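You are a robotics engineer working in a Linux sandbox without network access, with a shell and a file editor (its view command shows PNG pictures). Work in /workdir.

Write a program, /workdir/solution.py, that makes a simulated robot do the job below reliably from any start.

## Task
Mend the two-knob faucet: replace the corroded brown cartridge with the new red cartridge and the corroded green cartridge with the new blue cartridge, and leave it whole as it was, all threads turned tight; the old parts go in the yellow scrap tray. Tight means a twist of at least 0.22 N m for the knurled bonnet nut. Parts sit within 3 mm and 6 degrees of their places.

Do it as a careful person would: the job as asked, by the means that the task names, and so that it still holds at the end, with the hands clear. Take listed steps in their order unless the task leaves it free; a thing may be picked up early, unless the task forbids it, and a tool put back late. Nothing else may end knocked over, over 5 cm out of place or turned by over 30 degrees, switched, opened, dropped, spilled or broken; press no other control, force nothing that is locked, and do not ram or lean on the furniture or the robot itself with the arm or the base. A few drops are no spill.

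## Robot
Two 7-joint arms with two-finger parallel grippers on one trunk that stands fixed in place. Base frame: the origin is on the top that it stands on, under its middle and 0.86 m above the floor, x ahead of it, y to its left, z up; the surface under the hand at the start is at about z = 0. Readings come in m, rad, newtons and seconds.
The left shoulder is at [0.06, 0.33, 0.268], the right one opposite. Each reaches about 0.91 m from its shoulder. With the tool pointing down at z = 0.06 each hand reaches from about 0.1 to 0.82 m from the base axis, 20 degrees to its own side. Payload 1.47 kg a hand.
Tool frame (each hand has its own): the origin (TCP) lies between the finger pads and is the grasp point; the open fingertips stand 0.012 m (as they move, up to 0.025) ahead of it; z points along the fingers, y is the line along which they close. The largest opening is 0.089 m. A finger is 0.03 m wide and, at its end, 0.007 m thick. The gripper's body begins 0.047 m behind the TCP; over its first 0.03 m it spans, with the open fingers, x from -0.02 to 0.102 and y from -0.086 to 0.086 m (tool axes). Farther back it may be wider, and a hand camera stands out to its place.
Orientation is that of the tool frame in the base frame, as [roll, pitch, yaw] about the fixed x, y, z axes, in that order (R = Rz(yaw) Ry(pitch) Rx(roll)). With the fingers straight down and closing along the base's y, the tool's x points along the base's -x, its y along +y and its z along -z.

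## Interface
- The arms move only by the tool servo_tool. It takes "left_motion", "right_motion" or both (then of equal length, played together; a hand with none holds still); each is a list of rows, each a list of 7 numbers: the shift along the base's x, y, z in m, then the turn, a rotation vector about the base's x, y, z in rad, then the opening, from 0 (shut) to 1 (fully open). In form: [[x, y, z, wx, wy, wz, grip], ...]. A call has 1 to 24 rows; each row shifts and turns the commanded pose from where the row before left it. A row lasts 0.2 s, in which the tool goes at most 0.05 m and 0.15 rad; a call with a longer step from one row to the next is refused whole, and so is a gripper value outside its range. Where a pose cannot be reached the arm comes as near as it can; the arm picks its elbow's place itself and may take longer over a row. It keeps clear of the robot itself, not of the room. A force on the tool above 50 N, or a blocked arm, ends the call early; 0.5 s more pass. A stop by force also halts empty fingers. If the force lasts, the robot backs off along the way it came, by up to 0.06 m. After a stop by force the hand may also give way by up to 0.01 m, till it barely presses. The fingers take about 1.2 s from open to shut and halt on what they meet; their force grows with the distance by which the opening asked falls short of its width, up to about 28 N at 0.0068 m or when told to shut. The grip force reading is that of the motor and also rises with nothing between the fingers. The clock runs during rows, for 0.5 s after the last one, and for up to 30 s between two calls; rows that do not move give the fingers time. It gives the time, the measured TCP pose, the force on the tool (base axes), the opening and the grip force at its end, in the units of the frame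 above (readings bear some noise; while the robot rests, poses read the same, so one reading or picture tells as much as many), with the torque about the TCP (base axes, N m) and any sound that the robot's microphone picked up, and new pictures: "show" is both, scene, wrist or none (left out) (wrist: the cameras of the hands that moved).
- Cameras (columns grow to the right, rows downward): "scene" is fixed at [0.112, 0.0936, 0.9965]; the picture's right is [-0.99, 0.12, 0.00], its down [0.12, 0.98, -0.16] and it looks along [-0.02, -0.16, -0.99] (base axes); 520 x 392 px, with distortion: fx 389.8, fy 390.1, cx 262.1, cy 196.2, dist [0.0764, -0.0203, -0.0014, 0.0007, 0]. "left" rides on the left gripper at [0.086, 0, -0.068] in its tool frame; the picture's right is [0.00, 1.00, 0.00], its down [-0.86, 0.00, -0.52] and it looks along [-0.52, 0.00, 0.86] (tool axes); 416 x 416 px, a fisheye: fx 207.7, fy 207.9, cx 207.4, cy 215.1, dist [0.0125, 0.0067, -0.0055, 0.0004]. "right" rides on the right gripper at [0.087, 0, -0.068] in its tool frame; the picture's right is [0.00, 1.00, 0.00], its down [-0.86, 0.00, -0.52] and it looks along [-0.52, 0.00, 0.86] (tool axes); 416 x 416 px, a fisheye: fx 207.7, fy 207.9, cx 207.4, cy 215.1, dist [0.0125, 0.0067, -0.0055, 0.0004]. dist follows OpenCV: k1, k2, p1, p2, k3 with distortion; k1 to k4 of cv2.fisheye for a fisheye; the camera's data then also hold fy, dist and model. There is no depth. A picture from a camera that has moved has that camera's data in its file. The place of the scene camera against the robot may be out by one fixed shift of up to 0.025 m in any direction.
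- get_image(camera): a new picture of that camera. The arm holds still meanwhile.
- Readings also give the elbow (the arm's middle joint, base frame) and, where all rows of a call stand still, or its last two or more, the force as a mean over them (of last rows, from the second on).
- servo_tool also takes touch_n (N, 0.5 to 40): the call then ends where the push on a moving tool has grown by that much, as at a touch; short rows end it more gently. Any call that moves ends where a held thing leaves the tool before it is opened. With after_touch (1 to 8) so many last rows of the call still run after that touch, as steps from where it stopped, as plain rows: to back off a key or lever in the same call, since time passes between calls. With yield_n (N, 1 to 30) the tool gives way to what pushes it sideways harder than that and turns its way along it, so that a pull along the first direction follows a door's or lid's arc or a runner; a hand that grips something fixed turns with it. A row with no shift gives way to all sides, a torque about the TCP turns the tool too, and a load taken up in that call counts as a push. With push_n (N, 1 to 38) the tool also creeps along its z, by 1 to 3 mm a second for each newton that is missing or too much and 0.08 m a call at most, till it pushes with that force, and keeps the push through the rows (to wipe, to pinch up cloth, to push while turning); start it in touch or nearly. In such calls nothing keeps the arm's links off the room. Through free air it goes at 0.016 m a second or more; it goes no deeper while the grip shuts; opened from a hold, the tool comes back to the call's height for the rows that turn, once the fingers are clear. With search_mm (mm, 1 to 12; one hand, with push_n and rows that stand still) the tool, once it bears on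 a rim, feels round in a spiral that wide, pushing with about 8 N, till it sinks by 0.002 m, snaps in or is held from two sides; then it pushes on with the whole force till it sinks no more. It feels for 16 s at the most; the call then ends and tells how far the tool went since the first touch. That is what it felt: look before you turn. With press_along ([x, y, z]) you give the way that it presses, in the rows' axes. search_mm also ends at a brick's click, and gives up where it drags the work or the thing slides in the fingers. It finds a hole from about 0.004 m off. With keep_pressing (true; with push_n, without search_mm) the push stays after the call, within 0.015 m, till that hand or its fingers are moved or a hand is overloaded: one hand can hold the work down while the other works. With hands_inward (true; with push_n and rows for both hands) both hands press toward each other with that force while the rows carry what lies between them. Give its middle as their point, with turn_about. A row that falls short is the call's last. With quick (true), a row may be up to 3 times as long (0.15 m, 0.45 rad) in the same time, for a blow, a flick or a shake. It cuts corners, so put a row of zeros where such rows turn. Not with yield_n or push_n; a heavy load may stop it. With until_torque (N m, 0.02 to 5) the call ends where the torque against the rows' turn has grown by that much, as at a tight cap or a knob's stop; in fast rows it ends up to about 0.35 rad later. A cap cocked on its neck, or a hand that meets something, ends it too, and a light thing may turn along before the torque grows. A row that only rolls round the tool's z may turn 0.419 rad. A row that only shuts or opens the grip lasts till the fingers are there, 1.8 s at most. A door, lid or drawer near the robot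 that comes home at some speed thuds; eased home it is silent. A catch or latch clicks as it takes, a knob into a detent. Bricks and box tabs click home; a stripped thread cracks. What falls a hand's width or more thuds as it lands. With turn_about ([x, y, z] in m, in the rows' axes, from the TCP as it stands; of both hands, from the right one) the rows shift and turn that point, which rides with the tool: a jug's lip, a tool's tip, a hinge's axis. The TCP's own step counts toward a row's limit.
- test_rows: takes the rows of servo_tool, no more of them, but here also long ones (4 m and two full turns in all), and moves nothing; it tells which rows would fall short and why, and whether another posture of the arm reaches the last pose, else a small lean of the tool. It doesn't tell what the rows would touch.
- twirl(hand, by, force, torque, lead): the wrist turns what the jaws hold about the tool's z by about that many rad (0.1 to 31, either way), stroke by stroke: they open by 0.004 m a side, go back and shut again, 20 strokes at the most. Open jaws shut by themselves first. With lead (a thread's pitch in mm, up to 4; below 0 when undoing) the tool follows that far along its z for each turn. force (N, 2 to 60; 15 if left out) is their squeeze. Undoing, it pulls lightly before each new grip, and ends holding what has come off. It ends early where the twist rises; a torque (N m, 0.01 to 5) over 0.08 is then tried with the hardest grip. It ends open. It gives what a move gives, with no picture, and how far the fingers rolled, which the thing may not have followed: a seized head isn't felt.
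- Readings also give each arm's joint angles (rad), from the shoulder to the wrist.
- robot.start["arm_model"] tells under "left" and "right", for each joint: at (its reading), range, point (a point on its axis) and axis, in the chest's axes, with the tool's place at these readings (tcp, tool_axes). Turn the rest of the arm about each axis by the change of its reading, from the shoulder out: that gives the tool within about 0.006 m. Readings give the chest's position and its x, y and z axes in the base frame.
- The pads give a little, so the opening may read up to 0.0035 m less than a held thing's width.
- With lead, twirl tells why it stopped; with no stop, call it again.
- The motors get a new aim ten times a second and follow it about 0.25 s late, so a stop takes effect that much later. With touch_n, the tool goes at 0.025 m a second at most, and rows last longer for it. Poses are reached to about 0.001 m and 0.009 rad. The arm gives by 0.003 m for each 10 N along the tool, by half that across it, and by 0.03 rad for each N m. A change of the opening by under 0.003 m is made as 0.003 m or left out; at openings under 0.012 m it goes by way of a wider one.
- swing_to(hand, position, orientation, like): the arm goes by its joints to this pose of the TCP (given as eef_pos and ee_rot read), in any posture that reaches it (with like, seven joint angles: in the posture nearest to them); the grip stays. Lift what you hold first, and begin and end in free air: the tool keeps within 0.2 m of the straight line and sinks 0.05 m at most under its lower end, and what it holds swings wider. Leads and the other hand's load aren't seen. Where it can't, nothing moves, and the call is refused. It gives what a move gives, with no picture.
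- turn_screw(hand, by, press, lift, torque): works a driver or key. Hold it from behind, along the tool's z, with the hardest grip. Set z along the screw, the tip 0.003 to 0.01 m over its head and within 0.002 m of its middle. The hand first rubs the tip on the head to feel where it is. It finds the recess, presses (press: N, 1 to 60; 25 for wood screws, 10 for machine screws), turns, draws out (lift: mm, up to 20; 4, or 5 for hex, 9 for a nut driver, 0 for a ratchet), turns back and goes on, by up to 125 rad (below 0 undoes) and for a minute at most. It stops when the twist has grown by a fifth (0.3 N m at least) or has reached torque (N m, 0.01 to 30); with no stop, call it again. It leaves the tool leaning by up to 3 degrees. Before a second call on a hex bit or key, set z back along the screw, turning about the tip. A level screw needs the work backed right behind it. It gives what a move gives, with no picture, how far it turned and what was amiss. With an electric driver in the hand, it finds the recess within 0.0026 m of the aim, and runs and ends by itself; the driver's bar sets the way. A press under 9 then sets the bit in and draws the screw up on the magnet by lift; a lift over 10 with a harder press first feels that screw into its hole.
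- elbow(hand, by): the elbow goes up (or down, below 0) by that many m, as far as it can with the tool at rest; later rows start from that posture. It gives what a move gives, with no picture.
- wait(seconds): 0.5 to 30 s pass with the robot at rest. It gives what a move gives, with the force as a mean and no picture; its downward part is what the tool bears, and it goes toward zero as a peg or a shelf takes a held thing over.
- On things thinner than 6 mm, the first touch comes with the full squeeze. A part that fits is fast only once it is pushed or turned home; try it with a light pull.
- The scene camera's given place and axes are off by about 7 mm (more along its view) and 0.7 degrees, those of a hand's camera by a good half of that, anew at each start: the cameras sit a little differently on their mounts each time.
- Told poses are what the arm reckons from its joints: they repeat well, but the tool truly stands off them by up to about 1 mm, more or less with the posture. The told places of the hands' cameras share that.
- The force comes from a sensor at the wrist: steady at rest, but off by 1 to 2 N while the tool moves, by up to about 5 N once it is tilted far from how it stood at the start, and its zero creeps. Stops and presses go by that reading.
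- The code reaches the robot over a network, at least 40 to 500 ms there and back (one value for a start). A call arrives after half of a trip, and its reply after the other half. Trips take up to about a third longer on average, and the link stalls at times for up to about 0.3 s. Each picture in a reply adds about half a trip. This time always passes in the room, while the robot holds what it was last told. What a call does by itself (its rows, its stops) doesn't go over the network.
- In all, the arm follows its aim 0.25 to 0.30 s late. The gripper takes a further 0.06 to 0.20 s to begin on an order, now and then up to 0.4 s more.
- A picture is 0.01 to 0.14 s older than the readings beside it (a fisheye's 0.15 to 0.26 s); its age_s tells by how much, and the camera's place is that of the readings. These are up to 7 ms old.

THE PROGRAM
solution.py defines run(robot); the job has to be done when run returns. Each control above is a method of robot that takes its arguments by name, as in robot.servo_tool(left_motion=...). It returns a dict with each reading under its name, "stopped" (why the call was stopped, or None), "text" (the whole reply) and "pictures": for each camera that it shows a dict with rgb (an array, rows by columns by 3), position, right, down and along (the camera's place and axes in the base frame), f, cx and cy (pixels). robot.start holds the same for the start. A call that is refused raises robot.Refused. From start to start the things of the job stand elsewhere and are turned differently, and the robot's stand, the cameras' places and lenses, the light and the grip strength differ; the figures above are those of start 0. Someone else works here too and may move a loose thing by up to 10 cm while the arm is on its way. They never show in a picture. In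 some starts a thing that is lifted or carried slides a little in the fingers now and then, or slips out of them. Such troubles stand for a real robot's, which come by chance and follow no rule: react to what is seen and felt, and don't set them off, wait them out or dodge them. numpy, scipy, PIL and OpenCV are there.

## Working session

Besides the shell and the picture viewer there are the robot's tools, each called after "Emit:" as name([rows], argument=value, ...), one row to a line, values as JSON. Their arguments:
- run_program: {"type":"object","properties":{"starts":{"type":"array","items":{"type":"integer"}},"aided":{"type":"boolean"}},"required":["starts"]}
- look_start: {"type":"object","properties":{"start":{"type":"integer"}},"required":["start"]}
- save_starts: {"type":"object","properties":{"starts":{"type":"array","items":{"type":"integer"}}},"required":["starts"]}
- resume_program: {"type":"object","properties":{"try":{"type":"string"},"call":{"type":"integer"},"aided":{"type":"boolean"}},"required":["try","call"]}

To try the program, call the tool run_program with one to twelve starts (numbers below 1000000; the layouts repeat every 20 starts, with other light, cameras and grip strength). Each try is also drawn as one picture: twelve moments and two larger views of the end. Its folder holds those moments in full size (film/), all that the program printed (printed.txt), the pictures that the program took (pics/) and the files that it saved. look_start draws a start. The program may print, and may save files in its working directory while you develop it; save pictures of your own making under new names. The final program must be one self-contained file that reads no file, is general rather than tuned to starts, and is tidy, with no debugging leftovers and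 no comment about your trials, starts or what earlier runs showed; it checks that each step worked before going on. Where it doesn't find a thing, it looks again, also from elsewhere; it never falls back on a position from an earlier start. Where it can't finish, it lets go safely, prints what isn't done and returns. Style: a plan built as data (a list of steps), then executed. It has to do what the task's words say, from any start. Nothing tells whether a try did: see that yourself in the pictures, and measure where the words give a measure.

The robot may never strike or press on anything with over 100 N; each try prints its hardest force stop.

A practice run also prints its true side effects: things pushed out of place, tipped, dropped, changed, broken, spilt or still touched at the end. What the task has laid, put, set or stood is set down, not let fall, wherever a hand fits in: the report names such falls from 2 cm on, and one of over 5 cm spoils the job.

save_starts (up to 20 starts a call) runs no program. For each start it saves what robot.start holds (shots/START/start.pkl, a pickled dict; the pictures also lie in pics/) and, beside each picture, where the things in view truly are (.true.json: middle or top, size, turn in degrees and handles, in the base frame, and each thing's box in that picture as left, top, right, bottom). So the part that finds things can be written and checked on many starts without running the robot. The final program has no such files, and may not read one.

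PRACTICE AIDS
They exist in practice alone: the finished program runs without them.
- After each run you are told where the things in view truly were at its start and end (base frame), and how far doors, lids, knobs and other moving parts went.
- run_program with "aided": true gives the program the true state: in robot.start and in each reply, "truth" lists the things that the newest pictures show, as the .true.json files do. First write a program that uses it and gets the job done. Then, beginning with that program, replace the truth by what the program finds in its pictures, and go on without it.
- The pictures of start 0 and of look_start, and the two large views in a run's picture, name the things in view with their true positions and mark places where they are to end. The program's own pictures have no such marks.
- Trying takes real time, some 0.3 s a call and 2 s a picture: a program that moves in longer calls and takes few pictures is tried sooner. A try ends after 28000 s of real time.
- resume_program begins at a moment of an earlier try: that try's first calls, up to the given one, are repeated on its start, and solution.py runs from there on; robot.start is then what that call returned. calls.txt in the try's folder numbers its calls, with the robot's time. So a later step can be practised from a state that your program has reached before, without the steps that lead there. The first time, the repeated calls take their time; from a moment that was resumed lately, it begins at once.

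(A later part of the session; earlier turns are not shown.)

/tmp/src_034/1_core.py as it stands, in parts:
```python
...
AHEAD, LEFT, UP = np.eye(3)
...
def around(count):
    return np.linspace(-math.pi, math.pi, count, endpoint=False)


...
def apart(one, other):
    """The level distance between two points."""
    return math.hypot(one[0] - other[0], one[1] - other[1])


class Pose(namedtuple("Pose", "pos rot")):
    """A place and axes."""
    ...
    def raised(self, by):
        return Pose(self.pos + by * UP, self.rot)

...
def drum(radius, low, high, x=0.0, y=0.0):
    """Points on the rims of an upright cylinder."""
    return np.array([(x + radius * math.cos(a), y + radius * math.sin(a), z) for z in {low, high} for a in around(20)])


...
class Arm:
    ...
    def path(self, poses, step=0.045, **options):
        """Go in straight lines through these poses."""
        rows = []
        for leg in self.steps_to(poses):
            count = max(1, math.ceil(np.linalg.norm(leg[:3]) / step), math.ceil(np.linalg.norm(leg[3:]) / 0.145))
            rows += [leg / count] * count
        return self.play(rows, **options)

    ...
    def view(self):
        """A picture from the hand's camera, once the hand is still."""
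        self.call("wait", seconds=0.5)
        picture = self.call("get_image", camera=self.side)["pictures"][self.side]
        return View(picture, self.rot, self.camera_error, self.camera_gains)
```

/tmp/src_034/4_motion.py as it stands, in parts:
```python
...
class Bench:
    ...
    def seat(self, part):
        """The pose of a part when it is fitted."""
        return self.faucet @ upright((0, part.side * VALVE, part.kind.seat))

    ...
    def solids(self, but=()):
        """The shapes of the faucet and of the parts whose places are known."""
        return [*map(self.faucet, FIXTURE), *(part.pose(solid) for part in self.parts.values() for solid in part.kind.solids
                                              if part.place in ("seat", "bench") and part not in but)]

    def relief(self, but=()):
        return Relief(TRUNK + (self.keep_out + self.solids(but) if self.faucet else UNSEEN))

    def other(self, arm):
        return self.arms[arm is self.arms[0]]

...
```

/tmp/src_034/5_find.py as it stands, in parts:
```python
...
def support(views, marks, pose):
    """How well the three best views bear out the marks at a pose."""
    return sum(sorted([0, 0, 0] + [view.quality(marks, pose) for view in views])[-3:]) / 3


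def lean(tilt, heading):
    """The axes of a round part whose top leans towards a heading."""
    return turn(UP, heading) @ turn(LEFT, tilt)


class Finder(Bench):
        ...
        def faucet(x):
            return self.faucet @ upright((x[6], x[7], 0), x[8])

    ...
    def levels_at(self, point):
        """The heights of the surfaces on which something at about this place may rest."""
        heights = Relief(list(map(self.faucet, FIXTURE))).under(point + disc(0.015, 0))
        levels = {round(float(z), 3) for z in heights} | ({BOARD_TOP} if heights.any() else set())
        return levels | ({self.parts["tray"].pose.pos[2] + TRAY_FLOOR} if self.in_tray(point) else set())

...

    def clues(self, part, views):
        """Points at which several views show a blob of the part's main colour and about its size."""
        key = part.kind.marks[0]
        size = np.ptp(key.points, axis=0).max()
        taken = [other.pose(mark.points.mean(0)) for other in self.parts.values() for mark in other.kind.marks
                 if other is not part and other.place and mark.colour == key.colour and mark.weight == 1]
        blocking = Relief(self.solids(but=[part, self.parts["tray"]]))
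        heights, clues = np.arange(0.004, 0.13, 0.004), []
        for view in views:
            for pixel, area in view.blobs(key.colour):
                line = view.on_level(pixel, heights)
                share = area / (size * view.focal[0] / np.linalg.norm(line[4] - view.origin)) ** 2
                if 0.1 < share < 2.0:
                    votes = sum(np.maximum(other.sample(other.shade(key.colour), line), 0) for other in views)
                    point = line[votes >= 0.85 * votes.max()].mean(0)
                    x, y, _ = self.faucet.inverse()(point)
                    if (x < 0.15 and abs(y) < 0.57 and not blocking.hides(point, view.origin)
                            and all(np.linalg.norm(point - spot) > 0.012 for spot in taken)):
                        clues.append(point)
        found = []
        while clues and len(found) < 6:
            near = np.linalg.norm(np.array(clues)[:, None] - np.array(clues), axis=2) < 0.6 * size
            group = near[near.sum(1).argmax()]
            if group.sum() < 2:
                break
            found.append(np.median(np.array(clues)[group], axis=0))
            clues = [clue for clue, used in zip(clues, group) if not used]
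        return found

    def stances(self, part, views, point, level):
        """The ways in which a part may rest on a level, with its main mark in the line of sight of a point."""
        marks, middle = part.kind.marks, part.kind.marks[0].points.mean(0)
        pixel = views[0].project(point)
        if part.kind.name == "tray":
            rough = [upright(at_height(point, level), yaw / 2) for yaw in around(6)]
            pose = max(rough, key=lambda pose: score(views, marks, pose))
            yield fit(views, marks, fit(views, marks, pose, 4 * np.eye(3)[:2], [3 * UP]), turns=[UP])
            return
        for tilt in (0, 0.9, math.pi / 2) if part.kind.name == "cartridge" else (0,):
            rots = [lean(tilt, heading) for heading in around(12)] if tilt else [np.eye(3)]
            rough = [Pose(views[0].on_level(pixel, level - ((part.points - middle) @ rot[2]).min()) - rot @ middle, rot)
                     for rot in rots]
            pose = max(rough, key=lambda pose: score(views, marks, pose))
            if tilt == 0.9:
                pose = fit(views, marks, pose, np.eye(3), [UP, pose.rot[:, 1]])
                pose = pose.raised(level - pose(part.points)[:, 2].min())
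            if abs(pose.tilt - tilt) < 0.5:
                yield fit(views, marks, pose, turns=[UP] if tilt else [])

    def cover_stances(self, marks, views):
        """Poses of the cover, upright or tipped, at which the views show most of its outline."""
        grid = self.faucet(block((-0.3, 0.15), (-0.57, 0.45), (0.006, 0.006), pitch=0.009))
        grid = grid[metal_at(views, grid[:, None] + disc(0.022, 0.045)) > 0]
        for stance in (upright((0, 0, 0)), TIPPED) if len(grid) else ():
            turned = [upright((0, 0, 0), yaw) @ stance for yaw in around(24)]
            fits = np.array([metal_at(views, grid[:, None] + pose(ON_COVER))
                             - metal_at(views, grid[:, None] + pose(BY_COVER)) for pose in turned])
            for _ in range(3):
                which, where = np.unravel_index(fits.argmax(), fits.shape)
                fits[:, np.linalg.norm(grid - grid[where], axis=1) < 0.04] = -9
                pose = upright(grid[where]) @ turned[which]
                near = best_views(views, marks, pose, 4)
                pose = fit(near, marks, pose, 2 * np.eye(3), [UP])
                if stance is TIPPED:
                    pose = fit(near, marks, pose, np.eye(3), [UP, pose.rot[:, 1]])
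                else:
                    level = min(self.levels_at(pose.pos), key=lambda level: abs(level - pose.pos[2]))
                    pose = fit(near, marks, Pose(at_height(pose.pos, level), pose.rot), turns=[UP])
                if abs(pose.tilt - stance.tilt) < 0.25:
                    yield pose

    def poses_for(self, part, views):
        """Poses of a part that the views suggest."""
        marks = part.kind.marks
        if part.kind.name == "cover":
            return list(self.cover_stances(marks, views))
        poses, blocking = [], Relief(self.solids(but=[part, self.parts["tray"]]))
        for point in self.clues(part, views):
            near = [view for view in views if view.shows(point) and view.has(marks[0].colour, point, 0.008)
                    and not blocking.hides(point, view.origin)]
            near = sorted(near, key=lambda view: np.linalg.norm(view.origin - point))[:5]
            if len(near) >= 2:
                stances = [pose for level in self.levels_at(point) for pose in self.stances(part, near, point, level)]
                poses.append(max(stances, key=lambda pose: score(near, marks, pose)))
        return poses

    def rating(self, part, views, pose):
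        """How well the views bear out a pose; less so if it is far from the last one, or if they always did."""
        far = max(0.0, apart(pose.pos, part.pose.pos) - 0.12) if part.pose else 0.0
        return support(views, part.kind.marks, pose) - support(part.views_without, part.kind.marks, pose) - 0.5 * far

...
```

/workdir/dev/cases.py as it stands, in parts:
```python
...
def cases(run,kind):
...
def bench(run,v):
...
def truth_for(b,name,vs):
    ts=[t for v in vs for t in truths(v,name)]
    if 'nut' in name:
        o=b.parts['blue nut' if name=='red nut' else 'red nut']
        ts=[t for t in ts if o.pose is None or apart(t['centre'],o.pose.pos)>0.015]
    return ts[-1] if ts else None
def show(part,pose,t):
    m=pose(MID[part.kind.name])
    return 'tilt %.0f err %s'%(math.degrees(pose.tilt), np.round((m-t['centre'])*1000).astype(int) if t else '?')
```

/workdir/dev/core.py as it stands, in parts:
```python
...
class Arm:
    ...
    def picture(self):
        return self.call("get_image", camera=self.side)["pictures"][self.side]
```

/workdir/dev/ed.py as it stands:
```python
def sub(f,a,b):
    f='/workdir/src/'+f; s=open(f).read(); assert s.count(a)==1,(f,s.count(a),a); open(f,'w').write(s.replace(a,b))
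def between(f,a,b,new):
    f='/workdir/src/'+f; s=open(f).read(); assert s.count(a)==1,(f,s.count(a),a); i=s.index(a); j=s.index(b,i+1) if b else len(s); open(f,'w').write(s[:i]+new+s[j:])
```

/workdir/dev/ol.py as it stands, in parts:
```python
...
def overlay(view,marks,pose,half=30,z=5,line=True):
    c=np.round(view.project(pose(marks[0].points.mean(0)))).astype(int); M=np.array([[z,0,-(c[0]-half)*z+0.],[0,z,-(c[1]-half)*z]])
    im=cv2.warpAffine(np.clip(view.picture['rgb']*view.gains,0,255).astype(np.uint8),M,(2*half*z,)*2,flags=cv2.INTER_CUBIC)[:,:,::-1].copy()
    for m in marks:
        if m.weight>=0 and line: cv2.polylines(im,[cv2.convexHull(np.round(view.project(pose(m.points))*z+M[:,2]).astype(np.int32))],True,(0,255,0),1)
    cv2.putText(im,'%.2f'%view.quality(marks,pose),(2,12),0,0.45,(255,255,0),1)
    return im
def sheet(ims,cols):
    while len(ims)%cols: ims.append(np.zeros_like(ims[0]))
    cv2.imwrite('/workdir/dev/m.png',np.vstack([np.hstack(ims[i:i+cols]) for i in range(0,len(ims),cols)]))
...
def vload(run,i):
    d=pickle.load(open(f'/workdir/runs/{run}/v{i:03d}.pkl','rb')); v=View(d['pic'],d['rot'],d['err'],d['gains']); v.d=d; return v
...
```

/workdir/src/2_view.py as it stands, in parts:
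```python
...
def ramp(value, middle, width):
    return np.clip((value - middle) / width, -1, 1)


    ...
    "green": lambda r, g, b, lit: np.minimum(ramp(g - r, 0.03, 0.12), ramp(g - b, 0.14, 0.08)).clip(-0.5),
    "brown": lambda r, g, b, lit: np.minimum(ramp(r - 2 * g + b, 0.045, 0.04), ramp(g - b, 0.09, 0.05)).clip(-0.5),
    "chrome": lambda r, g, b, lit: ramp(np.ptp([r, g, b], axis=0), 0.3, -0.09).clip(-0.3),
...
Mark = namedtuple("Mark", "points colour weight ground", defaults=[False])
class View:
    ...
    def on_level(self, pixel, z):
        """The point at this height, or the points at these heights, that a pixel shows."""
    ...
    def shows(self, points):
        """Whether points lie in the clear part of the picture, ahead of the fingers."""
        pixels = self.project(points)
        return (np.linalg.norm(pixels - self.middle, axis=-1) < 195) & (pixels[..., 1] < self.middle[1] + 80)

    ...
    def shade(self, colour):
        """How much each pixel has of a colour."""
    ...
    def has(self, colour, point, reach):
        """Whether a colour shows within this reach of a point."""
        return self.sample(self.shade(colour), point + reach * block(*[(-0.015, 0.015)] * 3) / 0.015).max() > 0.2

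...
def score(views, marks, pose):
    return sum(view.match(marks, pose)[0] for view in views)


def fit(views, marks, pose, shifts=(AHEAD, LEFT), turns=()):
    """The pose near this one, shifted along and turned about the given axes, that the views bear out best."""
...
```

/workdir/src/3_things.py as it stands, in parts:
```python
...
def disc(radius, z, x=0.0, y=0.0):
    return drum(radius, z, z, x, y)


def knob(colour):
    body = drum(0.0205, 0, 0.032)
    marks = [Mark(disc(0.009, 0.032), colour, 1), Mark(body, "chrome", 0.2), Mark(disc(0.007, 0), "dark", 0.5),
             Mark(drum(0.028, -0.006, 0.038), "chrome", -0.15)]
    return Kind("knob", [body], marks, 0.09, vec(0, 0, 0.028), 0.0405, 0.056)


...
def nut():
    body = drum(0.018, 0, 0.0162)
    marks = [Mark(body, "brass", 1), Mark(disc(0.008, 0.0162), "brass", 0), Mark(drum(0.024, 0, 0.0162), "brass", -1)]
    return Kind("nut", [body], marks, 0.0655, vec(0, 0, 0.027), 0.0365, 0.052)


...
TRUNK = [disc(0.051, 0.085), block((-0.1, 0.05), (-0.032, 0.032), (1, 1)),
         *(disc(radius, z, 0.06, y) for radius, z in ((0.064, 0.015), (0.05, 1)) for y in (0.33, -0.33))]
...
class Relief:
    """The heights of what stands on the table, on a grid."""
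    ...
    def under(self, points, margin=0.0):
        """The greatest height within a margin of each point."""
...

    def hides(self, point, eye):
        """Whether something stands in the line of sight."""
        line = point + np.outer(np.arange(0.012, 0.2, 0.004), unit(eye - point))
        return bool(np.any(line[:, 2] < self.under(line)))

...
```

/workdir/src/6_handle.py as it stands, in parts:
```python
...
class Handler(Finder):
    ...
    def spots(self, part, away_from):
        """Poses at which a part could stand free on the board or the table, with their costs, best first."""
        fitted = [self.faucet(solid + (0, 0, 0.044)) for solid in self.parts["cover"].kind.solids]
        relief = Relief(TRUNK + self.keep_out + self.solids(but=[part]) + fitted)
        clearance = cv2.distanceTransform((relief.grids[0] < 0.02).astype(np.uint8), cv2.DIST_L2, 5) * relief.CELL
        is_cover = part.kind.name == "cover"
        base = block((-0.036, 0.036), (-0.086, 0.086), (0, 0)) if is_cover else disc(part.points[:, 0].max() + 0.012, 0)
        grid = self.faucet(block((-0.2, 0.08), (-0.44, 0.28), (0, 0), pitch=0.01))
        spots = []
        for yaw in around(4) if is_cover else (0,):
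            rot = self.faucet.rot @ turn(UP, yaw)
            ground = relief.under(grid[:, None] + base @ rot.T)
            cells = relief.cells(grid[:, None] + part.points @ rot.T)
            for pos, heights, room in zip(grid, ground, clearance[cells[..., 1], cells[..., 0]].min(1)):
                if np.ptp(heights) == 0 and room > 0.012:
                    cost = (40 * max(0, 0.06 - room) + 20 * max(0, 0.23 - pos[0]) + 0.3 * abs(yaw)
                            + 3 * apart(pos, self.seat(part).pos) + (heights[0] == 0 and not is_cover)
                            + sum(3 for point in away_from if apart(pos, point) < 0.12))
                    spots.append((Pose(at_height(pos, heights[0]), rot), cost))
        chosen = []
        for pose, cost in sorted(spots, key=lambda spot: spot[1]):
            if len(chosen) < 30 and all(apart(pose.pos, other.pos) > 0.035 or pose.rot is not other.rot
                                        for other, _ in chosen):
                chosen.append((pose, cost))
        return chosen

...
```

View /workdir/dev/m.png

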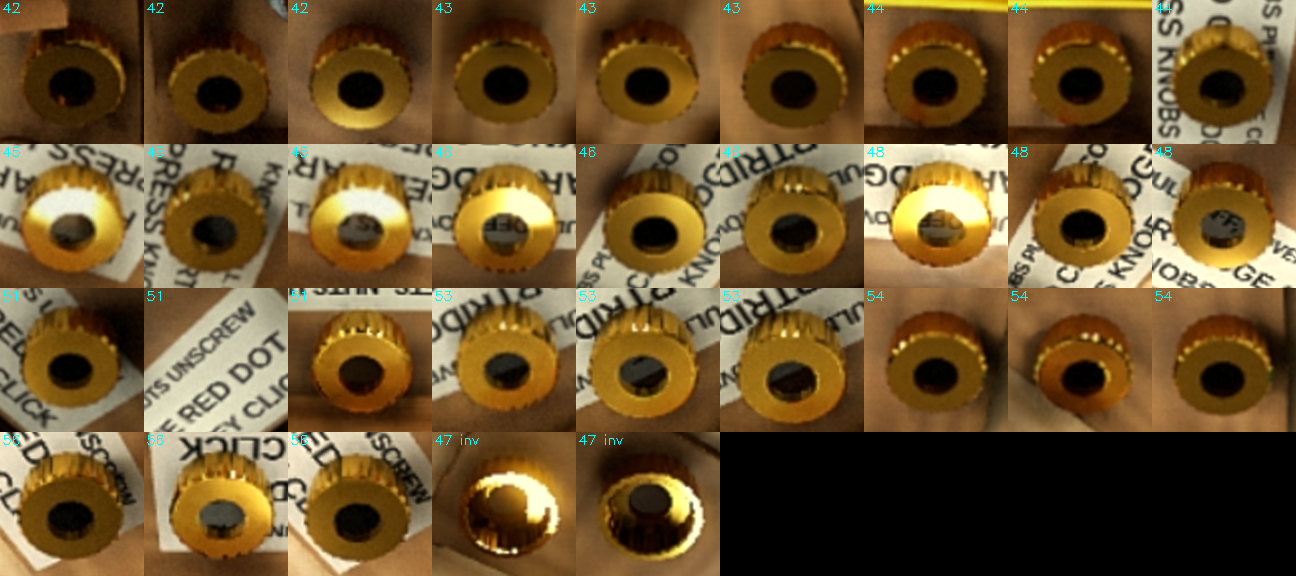

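```bash
cd /workdir && cat > /tmp/e3.py <<'EOF'
exec(open('/workdir/dev/ed.py').read())
sub('3_things.py','''    marks = [Mark(body, "brass", 1), Mark(disc(0.008, 0.0162), "brass", 0), Mark(drum(0.024, 0, 0.0162), "brass", -1)]''',
'''    marks = [Mark(body, "brass", 1, ground=True), Mark(disc(0.008, 0.0162), "brass", 0),
             Mark(drum(0.024, -0.004, 0.02), "brass", -1)]''')
between('5_find.py','    def clues(self, part, views):','        blocking = Relief(self.solids(but=[part, self.parts["tray"]]))\n        heights','''    def clues(self, part, key, views):
        """Points at which several views show a blob of the colour of one of a part's marks, and about its size."""
        size = np.ptp(key.points, axis=0).max()
        taken = [other.pose(mark.points.mean(0)) for other in self.parts.values() for mark in other.kind.marks
                 if other is not part and other.place and mark.colour == key.colour and mark.weight == key.weight]
''')
sub('5_find.py','all(np.linalg.norm(point - spot) > 0.012 for spot in taken)','all(apart(point, spot) > 0.014 for spot in taken)')
sub('5_find.py','''    def stances(self, part, views, point, level):
        """The ways in which a part may rest on a level, with its main mark in the line of sight of a point."""
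        marks, middle = part.kind.marks, part.kind.marks[0].points.mean(0)''','''    def stances(self, part, key, views, point, level):
        """The ways in which a part may rest on a level, with a mark of it in the line of sight of a point."""
        marks, middle = part.kind.marks, key.points.mean(0)''')
between('5_find.py','        for tilt in (0, 0.9, math.pi / 2) if','    def cover_stances','''        for tilt in (0, 0.9, math.pi / 2, math.pi)[:3 if part.kind.name == "cartridge" else 4]:
            headed = 0 < tilt < math.pi
            rough = [Pose(views[0].on_level(pixel, level - ((part.points - middle) @ rot[2]).min()) - rot @ middle, rot)
                     for rot in (lean(tilt, heading) for heading in around(12 if headed else 1))]
            pose = max(rough, key=lambda pose: score(views, marks, pose))
            if tilt == 0.9:
                pose = fit(views, marks, pose, np.eye(3), [UP, pose.rot[:, 1]])
                pose = pose.raised(level - pose(part.points)[:, 2].min())
            if abs(pose.tilt - tilt) < 0.5:
                yield fit(views, marks, pose, turns=[UP] if headed else [])

''')
between('5_find.py','        for point in self.clues(part, views):','        return poses\n','''        for key in marks[:2 if part.kind.name == "knob" else 1]:
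            for point in self.clues(part, key, views):
                near = [view for view in views if view.shows(point) and view.has(key.colour, point, 0.008)
                        and not blocking.hides(point, view.origin)]
                near = sorted(near, key=lambda view: np.linalg.norm(view.origin - point))[:5]
                if len(near) >= 2:
                    stances = [pose for level in self.levels_at(point) for pose in self.stances(part, key, near, point, level)]
                    poses.append(max(stances, key=lambda pose: score(near, marks, pose)))
''')
EOF
python3 /tmp/e3.py; cat > dev/rk.py <<'EOF'
exec(open('/workdir/dev/cases.py').read())
def test(runs,pat,limit=4,sizes=(2,3)):
    for run in runs:
        seen={}
        for name,ids in cases(run,'ranked'):
            if not re.search(pat,name) or len(ids) not in sizes: continue
            vs=[vload(run,i) for i in ids]; b=bench(run,vs[-1]); part=b.parts[name]; t=truth_for(b,name,vs)
            if not t or sum(v.shows(np.array(t['centre'])) for v in vs)<2: continue
            if len(ids)<4 and np.mean([apart(v.d['pos'],t['centre']) for v in vs])>0.13: continue
            k=(name,tuple(np.round(t['centre'],2))); seen[k]=seen.get(k,0)+1
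            if seen[k]>limit: continue
            t0=time.process_time()
            r=sorted([(b.rating(part,vs,p),p) for p in b.poses_for(part,vs)],key=lambda x:-x[0])
            print(run[-2:],name,ids[0],'true tilt',t['tilt'],'|',' | '.join('%.2f %s'%(q,show(part,p,t)) for q,p in r[:3]),'%.0fs'%(time.process_time()-t0))
R31=[os.path.basename(r) for r in sorted(glob.glob('/workdir/runs/031_*'))]
R34=[os.path.basename(r) for r in sorted(glob.glob('/workdir/runs/034_*'))]
EOF
cat > /tmp/t.py <<'EOF'
exec(open('/workdir/dev/rk.py').read())
test(R34+R31+['032_start45'],'knob|nut|brown|green',limit=2)
print(); test(R34,'knob|nut|brown|green',limit=1,sizes=(6,7,8))
EOF
python3 /tmp/t.py
```

```text
47 red knob 57 true tilt 0 | 0.50 tilt 0 err [ 0 -1  0] | 0.01 tilt 180 err [ 3 93  0] | -0.16 tilt 50 err [253 -59  -2] 7s
47 red nut 66 true tilt 152 | 0.28 tilt 26 err [2 1 0] | 0.00 tilt 70 err [-141   10   16] | -0.03 tilt 59 err [-188 -131   16] 2s
47 red nut 69 true tilt 152 | 0.39 tilt 180 err [0 0 4] 1s
47 brown cartridge 76 true tilt 90 | 0.53 tilt 90 err [1 0 0] | 0.17 tilt 29 err [  4 -97  54] | 0.08 tilt 90 err [33  1  0] 6s
47 brown cartridge 90 true tilt 90 | 0.44 tilt 90 err [1 0 0] | 0.13 tilt 90 err [   5 -109    0] | 0.05 tilt 90 err [35 -4  0] 6s
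50 red nut 109 true tilt 0 | 0.59 tilt 0 err [1 0 0] 1s
50 red nut 114 true tilt 0 | 0.74 tilt 0 err [ 2 -1  0] | -0.08 tilt 67 err [ 193 -203   11] 1s
50 brown cartridge 121 true tilt 90 | 0.54 tilt 90 err [-1  0  0] | 0.15 tilt 90 err [-25  23   0] | 0.08 tilt 30 err [-16 155  85] 6s
50 brown cartridge 132 true tilt 90 | 0.61 tilt 90 err [0 1 0] | 0.15 tilt 90 err [-23  25   0] | -0.02 tilt 44 err [-150   28   19] 4s
50 blue knob 217 true tilt 56 | 0.34 tilt 54 err [0 1 3] | 0.14 tilt 180 err [  9 -18   5] 3s
50 blue knob 220 true tilt 56 | 0.27 tilt 48 err [0 2 3] | 0.27 tilt 48 err [0 2 3] | 0.05 tilt 180 err [  4 -47  -7] 3s
50 red nut 229 true tilt 90 | 0.63 tilt 90 err [1 0 0] | 0.24 tilt 180 err [-63  52  35] 1s
50 red nut 232 true tilt 90 | 0.63 tilt 90 err [0 0 0] 1s
50 red nut 239 true tilt 180 | 0.60 tilt 180 err [ 1 -1 -1] | 0.27 tilt 43 err [ 54 -19   9] 2s
50 red nut 242 true tilt 180 | 0.43 tilt 180 err [ 2 -2 -1] 0s
62 red knob 51 true tilt 0 | 0.50 tilt 0 err [ 0 -2  0] | -0.05 tilt 90 err [162  44  -7] | -0.10 tilt 62 err [-103 -208   -2] 7s
62 red nut 58 true tilt 90 | 0.46 tilt 90 err [2 0 0] | -0.15 tilt 72 err [  45 -444    2] 1s
62 red nut 61 true tilt 90 | 0.45 tilt 90 err [2 0 0] 0s
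62 brown cartridge 132 true tilt 90 | 0.42 tilt 90 err [1 0 0] | -0.04 tilt 50 err [199 -50   5] 2s
62 brown cartridge 135 true tilt 90 | 0.44 tilt 90 err [ 0 -1  0] | 0.17 tilt 90 err [ 12 137   0] | 0.10 tilt 90 err [28 18  0] 6s
62 blue knob 217 true tilt 180 | -0.00 tilt 180 err [1 1 0] | -0.02 tilt 90 err [-55 147   5] | -0.06 tilt 61 err [125 166  -2] 7s
62 blue knob 236 true tilt 180 | -0.03 tilt 180 err [1 4 0] | -0.05 tilt 180 err [-58 159   0] | -0.07 tilt 59 err [125 168  -2] 6s
62 red knob 256 true tilt 0 | 0.53 tilt 0 err [-1  1  0] | 0.10 tilt 90 err [ 31 102   5] | 0.02 tilt 90 err [ 93 -36   5] 6s
62 red knob 260 true tilt 0 | 0.54 tilt 0 err [-1  1  0] | 0.10 tilt 90 err [ 31 101   5] | 0.02 tilt 90 err [ 93 -36   5] 6s
63 brown cartridge 49 true tilt 0 | 0.23 tilt 63 err [ 2 -1 -7] | 0.15 tilt 90 err [60 86 13] | 0.02 tilt 61 err [128 -74  -6] 4s
63 brown cartridge 68 true tilt 0 | 0.27 tilt 65 err [ 4 -1 -8] | 0.14 tilt 90 err [59 85 13] | -0.13 tilt 90 err [ 42 -11 -20] 5s
43 red knob 83 true tilt 0 | 0.60 tilt 23 err [ 4 -1  7] | 0.60 tilt 23 err [ 4 -1  7] | -0.14 tilt 61 err [127 -17  -2] 4s
43 red knob 86 true tilt 0 | 0.61 tilt 0 err [ 1 -1  0] | 0.61 tilt 0 err [ 1 -1  0] | -0.10 tilt 90 err [-87 -73   5] 3s
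45 red knob 43 true tilt 0 | 0.40 tilt 0 err [1 2 0] | 0.40 tilt 0 err [1 2 0] | 0.01 tilt 0 err [ 219 -156  -12] 5s
45 green cartridge 80 true tilt 0 | 0.42 tilt 0 err [0 0 0] 3s
45 blue knob 102 true tilt 0 | 0.57 tilt 0 err [1 0 0] | 0.57 tilt 0 err [1 0 0] | -0.04 tilt 90 err [-48  40   5] 3s
45 blue knob 105 true tilt 0 | 0.66 tilt 0 err [ 0 -1  0] | 0.66 tilt 0 err [ 0 -1  0] | -0.06 tilt 90 err [-54  42   5] 2s
51 red nut 55 true tilt 0 | 0.46 tilt 180 err [ 2 -2 -1] | 0.28 tilt 90 err [31 33 57] | 0.20 tilt 180 err [ 82 -27  -1] 4s
51 red nut 58 true tilt 0 | 0.73 tilt 0 err [ 2 -2  0] 0s
53 green cartridge 80 true tilt 0 | 0.47 tilt 0 err [0 1 0] 2s
54 green cartridge 65 true tilt 0 | 0.45 tilt 0 err [ 0 -1  0] 3s
56 red knob 89 true tilt 0 | 0.49 tilt 28 err [-5  2  8] | -0.13 tilt 90 err [-39 -95   5] | -0.29 tilt 180 err [251 257 -12] 3s
56 red knob 92 true tilt 0 | 0.56 tilt 0 err [ 0 -2  0] | -0.10 tilt 180 err [228 243 -12] 1s
45 green cartridge 6 true tilt 0 | 0.44 tilt 0 err [0 0 0] 1s
45 green cartridge 10 true tilt 0 | 0.46 tilt 0 err [0 0 0] 1s

47 brown cartridge 82 true tilt 90 | 0.37 tilt 90 err [ 2 -2  0] | 0.10 tilt 90 err [33 -1  0] | 0.07 tilt 29 err [  3 -95  54] 7s
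50 red knob 54 true tilt 87 | 0.13 tilt 90 err [ 0 -5  1] | -0.08 tilt 80 err [ 39 234   3] | -0.10 tilt 71 err [-116   70   17] 12s
50 brown cartridge 124 true tilt 90 | 0.54 tilt 90 err [0 0 0] | 0.12 tilt 90 err [-25  23   0] | 0.05 tilt 0 err [-157   26   20] 8s
62 red nut 64 true tilt 90 | 0.39 tilt 90 err [2 0 0] | 0.37 tilt 90 err [ 2 -1  0] | 0.32 tilt 42 err [ 71 -27   0] 3s
62 brown cartridge 138 true tilt 90 | 0.45 tilt 90 err [ 0 -1  0] | 0.17 tilt 23 err [ 67 139  55] | 0.10 tilt 0 err [  4 137  20] 7s
62 blue knob 220 true tilt 180 | 0.03 tilt 180 err [3 0 0] | -0.03 tilt 90 err [ 99 125  -7] | -0.12 tilt 90 err [-74 445  -7] 8s
63 brown cartridge 52 true tilt 0 | 0.33 tilt 0 err [1 0 0] | 0.17 tilt 54 err [63 99 -4] | 0.00 tilt 60 err [ 36 -55  -6] 8s
```

```bash
cd /workdir && cat > /tmp/t.py <<'EOF'
exec(open('/workdir/dev/rk.py').read())
ims=[]
for run,name,ids in [('034_start62','blue knob',[217,218,219]),('034_start50','red knob',[217,218,219]),('034_start50','blue knob',[220,221,222]),('031_start51','red nut',[55,56,57]),('034_start50','red nut',[239,240,241]),('034_start50','red nut',[242,243,244]),('034_start47','red nut',[69,70,71]),('034_start63','brown cartridge',[49,50,51])]:
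    vs=[vload(run,i) for i in ids]; b=bench(run,vs[-1]); part=b.parts[name]; t=truth_for(b,name,vs); c=np.array(t['centre'])
    key=part.kind.marks[1 if 'knob' in name else 0]; lv=0.012 if c[2]>0.0205 and not (run[-2:]=='50' and 'knob' in name) else 0
    st=list(b.stances(part,key,vs,c+(0.008*('cart' in name))*UP,lv))
    print(run[-2:],name,t['tilt'],' | '.join('%s sc %.0f sup %.2f wo %.2f'%(show(part,p,t),score(vs,part.kind.marks,p),support(vs,part.kind.marks,p),support(part.views_without,part.kind.marks,p)) for p in st))
    p=min(st,key=lambda p:abs(math.degrees(p.tilt)-t['tilt']))
    if 'knob' in name or 'brown' in name:
      for v in vs:
        ims.append(overlay(v,part.kind.marks,p,half=33,z=3))
        sh=v.shade('chrome' if 'knob' in name else 'brown'); v.picture['rgb']=np.repeat(np.clip(128+sh*127,0,255).astype(np.uint8)[:,:,None],3,2); v.gains=np.ones(3); ims.append(overlay(v,part.kind.marks,p,half=33,z=3))
sheet(ims,6)
EOF
python3 /tmp/t.py
```

```text
62 blue knob 180 tilt 0 err [ 2 -1  0] sc -342 sup 0.00 wo 0.12 | tilt 90 err [5 1 5] sc 177 sup 0.19 wo 0.03 | tilt 180 err [1 1 0] sc 248 sup 0.24 wo 0.25
50 red knob 90 tilt 0 err [20  1 -4] sc -327 sup 0.00 wo 0.00 | tilt 90 err [2 9 1] sc 66 sup 0.10 wo 0.00 | tilt 180 err [19  2 -4] sc 44 sup 0.07 wo 0.00
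50 blue knob 56 tilt 0 err [ 1 13 -7] sc 125 sup 0.18 wo 0.00 | tilt 48 err [0 2 3] sc 251 sup 0.27 wo 0.00 | tilt 90 err [ 1 -1 -2] sc 76 sup 0.13 wo 0.00 | tilt 180 err [ 1 -2 -7] sc 27 sup 0.05 wo 0.00
51 red nut 0 tilt 0 err [ 2 -2  0] sc 939 sup 0.46 wo 0.00 | tilt 90 err [ 1 -8  9] sc 346 sup 0.20 wo 0.00 | tilt 180 err [ 2 -2 -1] sc 965 sup 0.46 wo 0.00
50 red nut 180 tilt 0 err [ 1 -1  0] sc 1167 sup 0.54 wo 0.00 | tilt 90 err [7 1 9] sc 316 sup 0.17 wo 0.00 | tilt 180 err [ 1 -1 -1] sc 1304 sup 0.60 wo 0.00
50 red nut 180 tilt 0 err [ 2 -2  0] sc 727 sup 0.34 wo 0.00 | tilt 40 err [ 1 -2  9] sc 435 sup 0.19 wo 0.00 | tilt 90 err [ 2 -7  9] sc 87 sup 0.11 wo 0.00 | tilt 180 err [ 2 -2 -1] sc 949 sup 0.43 wo 0.00
47 red nut 152 tilt 0 err [ 3  0 -8] sc 486 sup 0.24 wo 0.00 | tilt 24 err [ 2  0 -1] sc 797 sup 0.37 wo 0.00 | tilt 90 err [-6  2  2] sc 399 sup 0.25 wo 0.00 | tilt 180 err [ 3  0 -8] sc 420 sup 0.20 wo 0.00
63 brown cartridge 0 tilt 0 err [0 0 0] sc 322 sup 0.29 wo 0.00 | tilt 76 err [  3  -1 -13] sc 384 sup 0.24 wo 0.00 | tilt 90 err [  2  -1 -20] sc 293 sup 0.20 wo 0.00
```

View /workdir/dev/m.png

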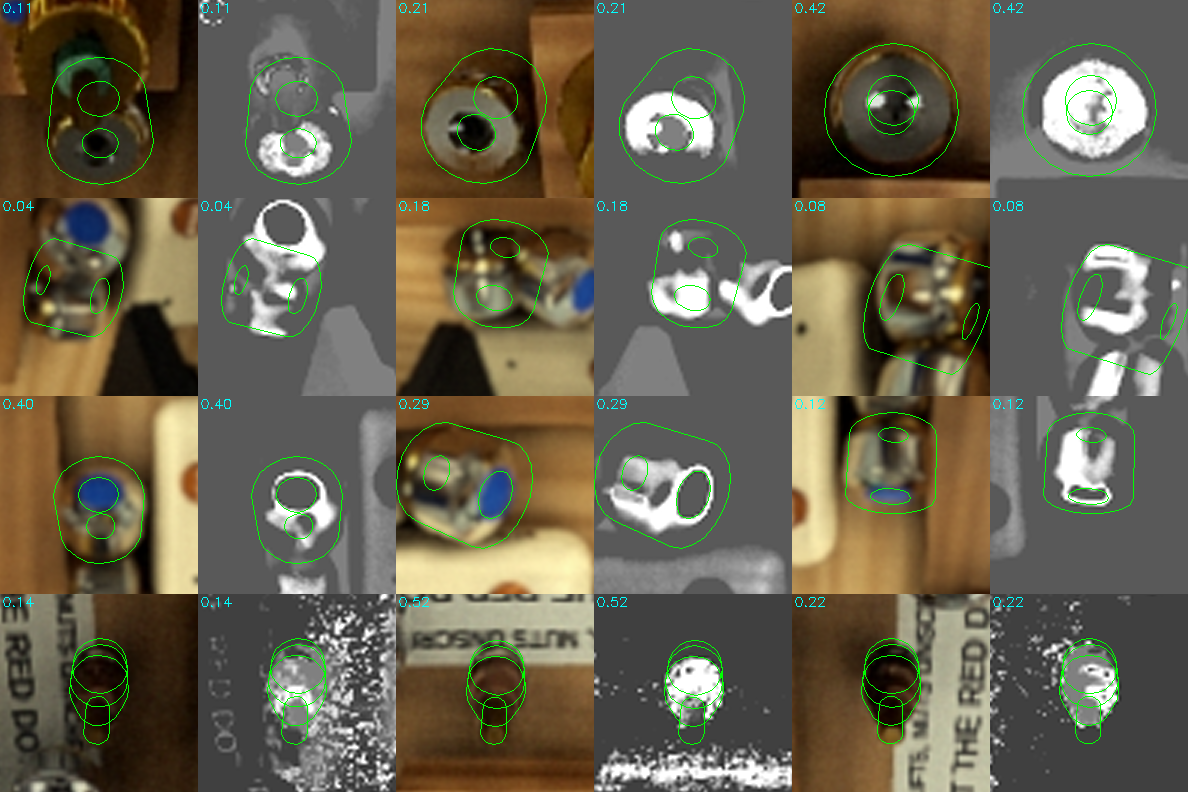

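```bash
cd /workdir && cat > /tmp/e4.py <<'EOF'
exec(open('/workdir/dev/ed.py').read())
sub('2_view.py','ramp(r - 2 * g + b, 0.045, 0.04)','ramp(r - 2 * g + b, 0.06, 0.04)')
sub('3_things.py','''    marks = [Mark(disc(0.009, 0.032), colour, 1), Mark(body, "chrome", 0.2), Mark(disc(0.007, 0), "dark", 0.5),
             Mark(drum(0.028, -0.006, 0.038), "chrome", -0.15)]''','''    marks = [Mark(disc(0.009, 0.032), colour, 1), Mark(drum(0.0165, 0, 0.031), "chrome", 0.25),
             Mark(disc(0.006, 0), "dark", 0.3), Mark(drum(0.026, -0.005, 0.037), "chrome", -0.12)]''')
sub('5_find.py','''def lean(tilt, heading):''','''def likelihood(pose):
    """How much to trust a stance: upright more than on a side or on its head, and those more than leaning."""
    return 1.0 if pose.tilt < 0.15 else 0.95 if abs(math.sin(2 * pose.tilt)) < 0.1 else 0.8


def lean(tilt, heading):''')
sub('5_find.py','poses.append(max(stances, key=lambda pose: score(near, marks, pose)))','poses.append(max(stances, key=lambda pose: likelihood(pose) * score(near, marks, pose)))')
sub('5_find.py','''        return support(views, part.kind.marks, pose) - support(part.views_without, part.kind.marks, pose) - 0.5 * far''',
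'''        cover = Relief(self.cover_room())
        earlier = [view for view in part.views_without if not cover.hides(pose.pos, view.origin, 0.02)]
        return support(views, part.kind.marks, pose) - support(earlier, part.kind.marks, pose) - 0.5 * far''')
sub('3_things.py','''    def hides(self, point, eye):
        """Whether something stands in the line of sight."""''','''    def hides(self, point, eye, margin=0.0):
        """Whether something stands within a margin of the line of sight."""''')
sub('3_things.py','line[:, 2] < self.under(line))','line[:, 2] < self.under(line, margin))')
sub('4_motion.py','''    def relief(self, but=()):''','''    def cover_room(self):
        """The shapes of the cover as it sits on the faucet."""
        cover = self.parts["cover"]
        return list(map(self.seat(cover), cover.kind.solids))

    def relief(self, but=()):''')
sub('6_handle.py','''        fitted = [self.faucet(solid + (0, 0, 0.044)) for solid in self.parts["cover"].kind.solids]
        relief = Relief(TRUNK + self.keep_out + self.solids(but=[part]) + fitted)''','''        relief = Relief(TRUNK + self.keep_out + self.solids(but=[part]) + self.cover_room())''')
EOF
python3 /tmp/e4.py; cat > /tmp/t.py <<'EOF'
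exec(open('/workdir/dev/rk.py').read())
if sys.argv[1]=='a':
    test(R34+R31+['032_start45'],'knob|nut|brown|green',limit=2)
    print(); test(R34,'knob|nut|brown|green',limit=1,sizes=(6,7,8))
else: test(R31+R34,'red cart|blue cart',limit=1)
EOF
(python3 /tmp/t.py b > /tmp/b.txt &) ; python3 /tmp/t.py a | cut -c1-110; sleep 5; cut -c1-100 /tmp/b.txt
```

```text
47 red knob 57 true tilt 0 | 0.53 tilt 0 err [ 1 -1  0] | 0.02 tilt 90 err [164 -67  -8] | 0.00 tilt 180 err [
47 red nut 66 true tilt 152 | 0.24 tilt 0 err [0 0 5] | 0.00 tilt 70 err [-141   10   16] | -0.03 tilt 59 err 
47 red nut 69 true tilt 152 | 0.39 tilt 0 err [0 0 5] 1s
47 brown cartridge 76 true tilt 90 | 0.44 tilt 90 err [1 0 0] | 0.16 tilt 28 err [  4 -97  54] | 0.03 tilt 90 
47 brown cartridge 90 true tilt 90 | 0.34 tilt 90 err [1 0 0] | 0.14 tilt 55 err [  5 -92  16] | 0.08 tilt 28 
50 red nut 109 true tilt 0 | 0.59 tilt 0 err [1 0 0] 1s
50 red nut 114 true tilt 0 | 0.74 tilt 0 err [ 2 -1  0] | -0.08 tilt 67 err [ 193 -203   11] 1s
50 brown cartridge 121 true tilt 90 | 0.43 tilt 90 err [-1  0  0] | 0.11 tilt 90 err [-25  23   0] | 0.08 tilt
50 brown cartridge 132 true tilt 90 | 0.53 tilt 90 err [0 1 0] | 0.11 tilt 90 err [-20  27   0] | 0.11 tilt 90
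50 blue knob 217 true tilt 56 | 0.45 tilt 55 err [2 1 3] | 0.45 tilt 55 err [2 1 3] | 0.12 tilt 180 err [ 13 -
50 blue knob 220 true tilt 56 | 0.39 tilt 48 err [1 2 3] | 0.39 tilt 48 err [1 2 3] | 0.06 tilt 180 err [  4 -
50 red nut 229 true tilt 90 | 0.63 tilt 90 err [1 0 0] | 0.24 tilt 180 err [-63  52  35] 1s
50 red nut 232 true tilt 90 | 0.63 tilt 90 err [0 0 0] 1s
50 red nut 239 true tilt 180 | 0.60 tilt 180 err [ 1 -1 -1] | 0.27 tilt 43 err [ 54 -19   9] 2s
50 red nut 242 true tilt 180 | 0.43 tilt 180 err [ 2 -2 -1] 1s
62 red knob 51 true tilt 0 | 0.60 tilt 0 err [ 1 -2  0] | 0.00 tilt 180 err [52 64  0] | -0.02 tilt 90 err [16
62 red nut 58 true tilt 90 | 0.46 tilt 90 err [2 0 0] | -0.15 tilt 72 err [  45 -444    2] 1s
62 red nut 61 true tilt 90 | 0.45 tilt 90 err [2 0 0] 0s
62 brown cartridge 132 true tilt 90 | 0.38 tilt 90 err [1 0 0] | 0.07 tilt 0 err [  6 130  20] | 0.02 tilt 40 
62 brown cartridge 135 true tilt 90 | 0.39 tilt 90 err [ 0 -1  0] | 0.14 tilt 0 err [  4 136  20] | 0.08 tilt 
62 blue knob 217 true tilt 180 | 0.37 tilt 180 err [0 0 0] | 0.17 tilt 90 err [-57 145   5] | -0.11 tilt 63 er
62 blue knob 236 true tilt 180 | 0.35 tilt 180 err [0 3 0] | 0.20 tilt 90 err [-58 148   5] | 0.00 tilt 73 err
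62 red knob 256 true tilt 0 | 0.52 tilt 0 err [ 1 -1  0] | 0.25 tilt 90 err [ 95 -37   5] | 0.18 tilt 90 err [
62 red knob 260 true tilt 0 | 0.54 tilt 0 err [ 1 -1  0] | 0.25 tilt 90 err [ 95 -37   5] | 0.18 tilt 90 err [
63 brown cartridge 49 true tilt 0 | 0.20 tilt 65 err [ 2 -1 -8] | 0.13 tilt 90 err [60 86 13] | 0.01 tilt 40 e
63 brown cartridge 68 true tilt 0 | 0.22 tilt 66 err [ 4 -2 -8] | 0.13 tilt 90 err [60 86 13] | -0.03 tilt 0 e
43 red knob 83 true tilt 0 | 0.62 tilt 0 err [ 2 -2  0] | 0.62 tilt 0 err [ 2 -2  0] | -0.19 tilt 90 err [-90 
43 red knob 86 true tilt 0 | 0.65 tilt 0 err [ 2 -1  0] | 0.65 tilt 0 err [ 2 -1  0] | -0.03 tilt 90 err [134 
45 red knob 43 true tilt 0 | 0.64 tilt 0 err [2 2 0] | 0.64 tilt 0 err [2 2 0] | -0.03 tilt 55 err [ 126 -109 
45 green cartridge 80 true tilt 0 | 0.42 tilt 0 err [0 0 0] 3s
45 blue knob 102 true tilt 0 | 0.64 tilt 0 err [0 0 0] | 0.64 tilt 0 err [0 0 0] 1s
45 blue knob 105 true tilt 0 | 0.73 tilt 0 err [1 0 0] | 0.73 tilt 0 err [1 0 0] 1s
51 red nut 55 true tilt 0 | 0.47 tilt 0 err [ 2 -2  0] | 0.28 tilt 90 err [31 33 57] | 0.19 tilt 0 err [ 83 -2
51 red nut 58 true tilt 0 | 0.73 tilt 0 err [ 2 -2  0] 0s
53 green cartridge 80 true tilt 0 | 0.47 tilt 0 err [0 1 0] 2s
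54 green cartridge 65 true tilt 0 | 0.45 tilt 0 err [ 0 -1  0] 3s
56 red knob 89 true tilt 0 | 0.54 tilt 0 err [0 0 0] | -0.04 tilt 46 err [194 171  -2] | -0.08 tilt 68 err [18
56 red knob 92 true tilt 0 | 0.63 tilt 0 err [ 1 -1  0] | -0.18 tilt 180 err [230 247 -12] 1s
45 green cartridge 6 true tilt 0 | 0.44 tilt 0 err [0 0 0] 1s
45 green cartridge 10 true tilt 0 | 0.46 tilt 0 err [0 0 0] 1s

47 brown cartridge 82 true tilt 90 | 0.28 tilt 90 err [ 2 -2  0] | 0.07 tilt 28 err [  3 -95  54] | 0.05 tilt 
50 red knob 54 true tilt 87 | 0.20 tilt 90 err [-1  2  1] | 0.03 tilt 180 err [-114   75    8] | 0.01 tilt 180
50 brown cartridge 124 true tilt 90 | 0.42 tilt 90 err [0 0 0] | 0.10 tilt 90 err [-24  24   0] | 0.09 tilt 90
62 red nut 64 true tilt 90 | 0.39 tilt 90 err [2 0 0] | 0.37 tilt 90 err [ 2 -1  0] | 0.27 tilt 0 err [ 77 -41
62 brown cartridge 138 true tilt 90 | 0.37 tilt 90 err [ 0 -1  0] | 0.14 tilt 90 err [29 17  0] | 0.07 tilt 0 
62 blue knob 220 true tilt 180 | 0.43 tilt 180 err [2 0 0] | 0.14 tilt 180 err [ 2 61 33] | 0.09 tilt 90 err [
63 brown cartridge 52 true tilt 0 | 0.25 tilt 0 err [0 0 0] | 0.15 tilt 26 err [60 96  1] | 0.00 tilt 90 err [
42 red cartridge 26 true tilt 0 | 0.51 tilt 0 err [ 1 -1  0] 1s
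42 blue cartridge 29 true tilt 0 | 0.25 tilt 0 err [ 1 -1  0] 1s
43 red cartridge 26 true tilt 0 | 0.62 tilt 0 err [ 1 -1  0] 0s
43 blue cartridge 29 true tilt 0 | 0.47 tilt 0 err [1 0 0] | -0.02 tilt 57 err [123  38  40] 2s
44 red cartridge 26 true tilt 50 | 0.70 tilt 54 err [ 0 -1  0] 0s
44 blue cartridge 29 true tilt 90 | 0.69 tilt 90 err [2 0 0] 1s
45 red cartridge 26 true tilt 90 | 0.69 tilt 90 err [-1  0  0] 1s
45 blue cartridge 29 true tilt 0 | 0.54 tilt 0 err [0 0 0] 0s
46 red cartridge 26 true tilt 0 | 0.55 tilt 0 err [-1  1  0] 1s
46 blue cartridge 29 true tilt 0 | 0.56 tilt 0 err [-1  0  0] 1s
47 red cartridge 26 true tilt 90 | 0.69 tilt 90 err [1 0 0] | -0.02 tilt 53 err [156  46  61] 2s
47 blue cartridge 29 true tilt 51 | 0.62 tilt 57 err [-2  1 -1] 1s
48 red cartridge 26 true tilt 0 | 0.48 tilt 0 err [ 0 -1  0] 1s
48 blue cartridge 29 true tilt 0 | 0.43 tilt 0 err [0 0 0] 0s
50 red cartridge 26 true tilt 0 | 0.47 tilt 0 err [0 0 0] 1s
50 blue cartridge 29 true tilt 0 | 0.54 tilt 0 err [ 0 -1  0] 1s
51 red cartridge 26 true tilt 0 | 0.64 tilt 0 err [ 0 -2  0] 1s
51 blue cartridge 29 true tilt 0 | 0.59 tilt 0 err [ 0 -2  0] 1s
53 red cartridge 26 true tilt 0 | 0.61 tilt 0 err [ 0 -1  0] 1s
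53 blue cartridge 29 true tilt 0 | 0.62 tilt 0 err [-1 -1  0] | -0.01 tilt 50 err [104  60  30] 3s
54 red cartridge 26 true tilt 0 | 0.52 tilt 0 err [1 0 0] 1s
54 blue cartridge 29 true tilt 0 | 0.59 tilt 0 err [1 0 0] 1s
56 red cartridge 26 true tilt 90 | 0.64 tilt 90 err [1 0 0] 1s
56 blue cartridge 29 true tilt 0 | 0.58 tilt 0 err [0 0 0] 1s
47 red cartridge 26 true tilt 90 | 0.70 tilt 90 err [1 1 0] | -0.02 tilt 52 err [156  46  62] 2s
47 blue cartridge 29 true tilt 51 | 0.65 tilt 53 err [-2  1  0] 0s
47 red cartridge 201 true tilt 0 | 0.64 tilt 0 err [ 1 -1  1] | 0.21 tilt 0 err [ -1  20 -32] 2s
50 red cartridge 26 true tilt 0 | 0.49 tilt 0 err [0 0 0] 1s
50 blue cartridge 29 true tilt 0 | 0.53 tilt 0 err [ 0 -1  0] 1s
50 red cartridge 204 true tilt 0 | 0.58 tilt 0 err [ 0 -1  0] | 0.00 tilt 38 err [30 44  0] 3s
62 red cartridge 28 true tilt 0 | 0.61 tilt 0 err [0 1 0] | -0.04 tilt 59 err [ 74 168  -6] 1s
62 blue cartridge 31 true tilt 0 | 0.39 tilt 0 err [0 0 0] 1s
62 red cartridge 197 true tilt 90 | 0.62 tilt 90 err [ 2 -1  0] | 0.00 tilt 44 err [52 23 19] | -0.6
63 red cartridge 28 true tilt 0 | 0.59 tilt 0 err [0 0 0] 1s
63 blue cartridge 31 true tilt 0 | 0.47 tilt 0 err [ 0 -1  0] | -0.01 tilt 54 err [121  37  41] 3s
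```

```bash
cd /workdir && sed -i 's/likelihood(pose) \* score(near, marks, pose)/likelihood(pose) * support(near, marks, pose)/' src/5_find.py && cat >> dev/rk.py <<'EOF'
def check(runs,pat,limit=2,sizes=(2,3)):
    import io,contextlib
    s=io.StringIO()
    with contextlib.redirect_stdout(s): test(runs,pat,limit,sizes)
    n=0
    for l in s.getvalue().splitlines():
        n+=1; m=re.search(r'true tilt (\d+) \| (-?[\d.]+) tilt (\d+) err \[(.*?)\]',l)
        if not m or abs(int(m.group(1))-int(m.group(3)))>12 or float(m.group(2))<0.3 or max(abs(int(x)) for x in m.group(4).split())>3: print(l[:130])
    print(n,'cases')
EOF
cat > /tmp/t.py <<'EOF'
exec(open('/workdir/dev/rk.py').read())
if sys.argv[1]=='a':
    check(R34+R31+['032_start45'],'knob|nut|brown|green'); check(R34,'knob|nut|brown|green',limit=1,sizes=(6,7,8))
else: check(R31+R34+[os.path.basename(r) for r in sorted(glob.glob('/workdir/runs/025_*'))],'red cart|blue cart',limit=1)
EOF
(python3 /tmp/t.py b > /tmp/b.txt 2>&1 &) ; python3 /tmp/t.py a ; sleep 5; cat /tmp/b.txt
```

```text
47 red nut 66 true tilt 152 | 0.24 tilt 0 err [0 0 5] | 0.00 tilt 0 err [-141   11    5] | -0.03 tilt 0 err [-190 -140    5] 2s
47 red nut 69 true tilt 152 | 0.39 tilt 0 err [0 0 5] 1s
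63 brown cartridge 49 true tilt 0 | 0.24 tilt 0 err [0 0 0] | 0.17 tilt 47 err [75 97 -2] | 0.01 tilt 40 err [ 21 -62   0] 6s
63 brown cartridge 68 true tilt 0 | 0.26 tilt 0 err [ 1 -1  0] | 0.12 tilt 90 err [ 83 103 -20] | 0.03 tilt 60 err [131 -84  -6] 3
40 cases
47 brown cartridge 82 true tilt 90 | 0.28 tilt 90 err [ 2 -2  0] | 0.14 tilt 0 err [  6 -98  53] | 0.03 tilt 0 err [30 -6 20] 8s
50 red knob 54 true tilt 87 | 0.20 tilt 90 err [-1  2  1] | 0.04 tilt 70 err [-118   75   17] | 0.00 tilt 0 err [-79 245  41] 11s
63 brown cartridge 52 true tilt 0 | 0.25 tilt 0 err [0 0 0] | 0.15 tilt 26 err [60 96  1] | 0.02 tilt 45 err [ 22 -26  31] 9s
7 cases
42 blue cartridge 29 true tilt 0 | 0.25 tilt 0 err [ 1 -1  0] 1s
40 blue cartridge 29 true tilt 0 | 0.28 tilt 0 err [0 1 0] 1s
61 cases
```

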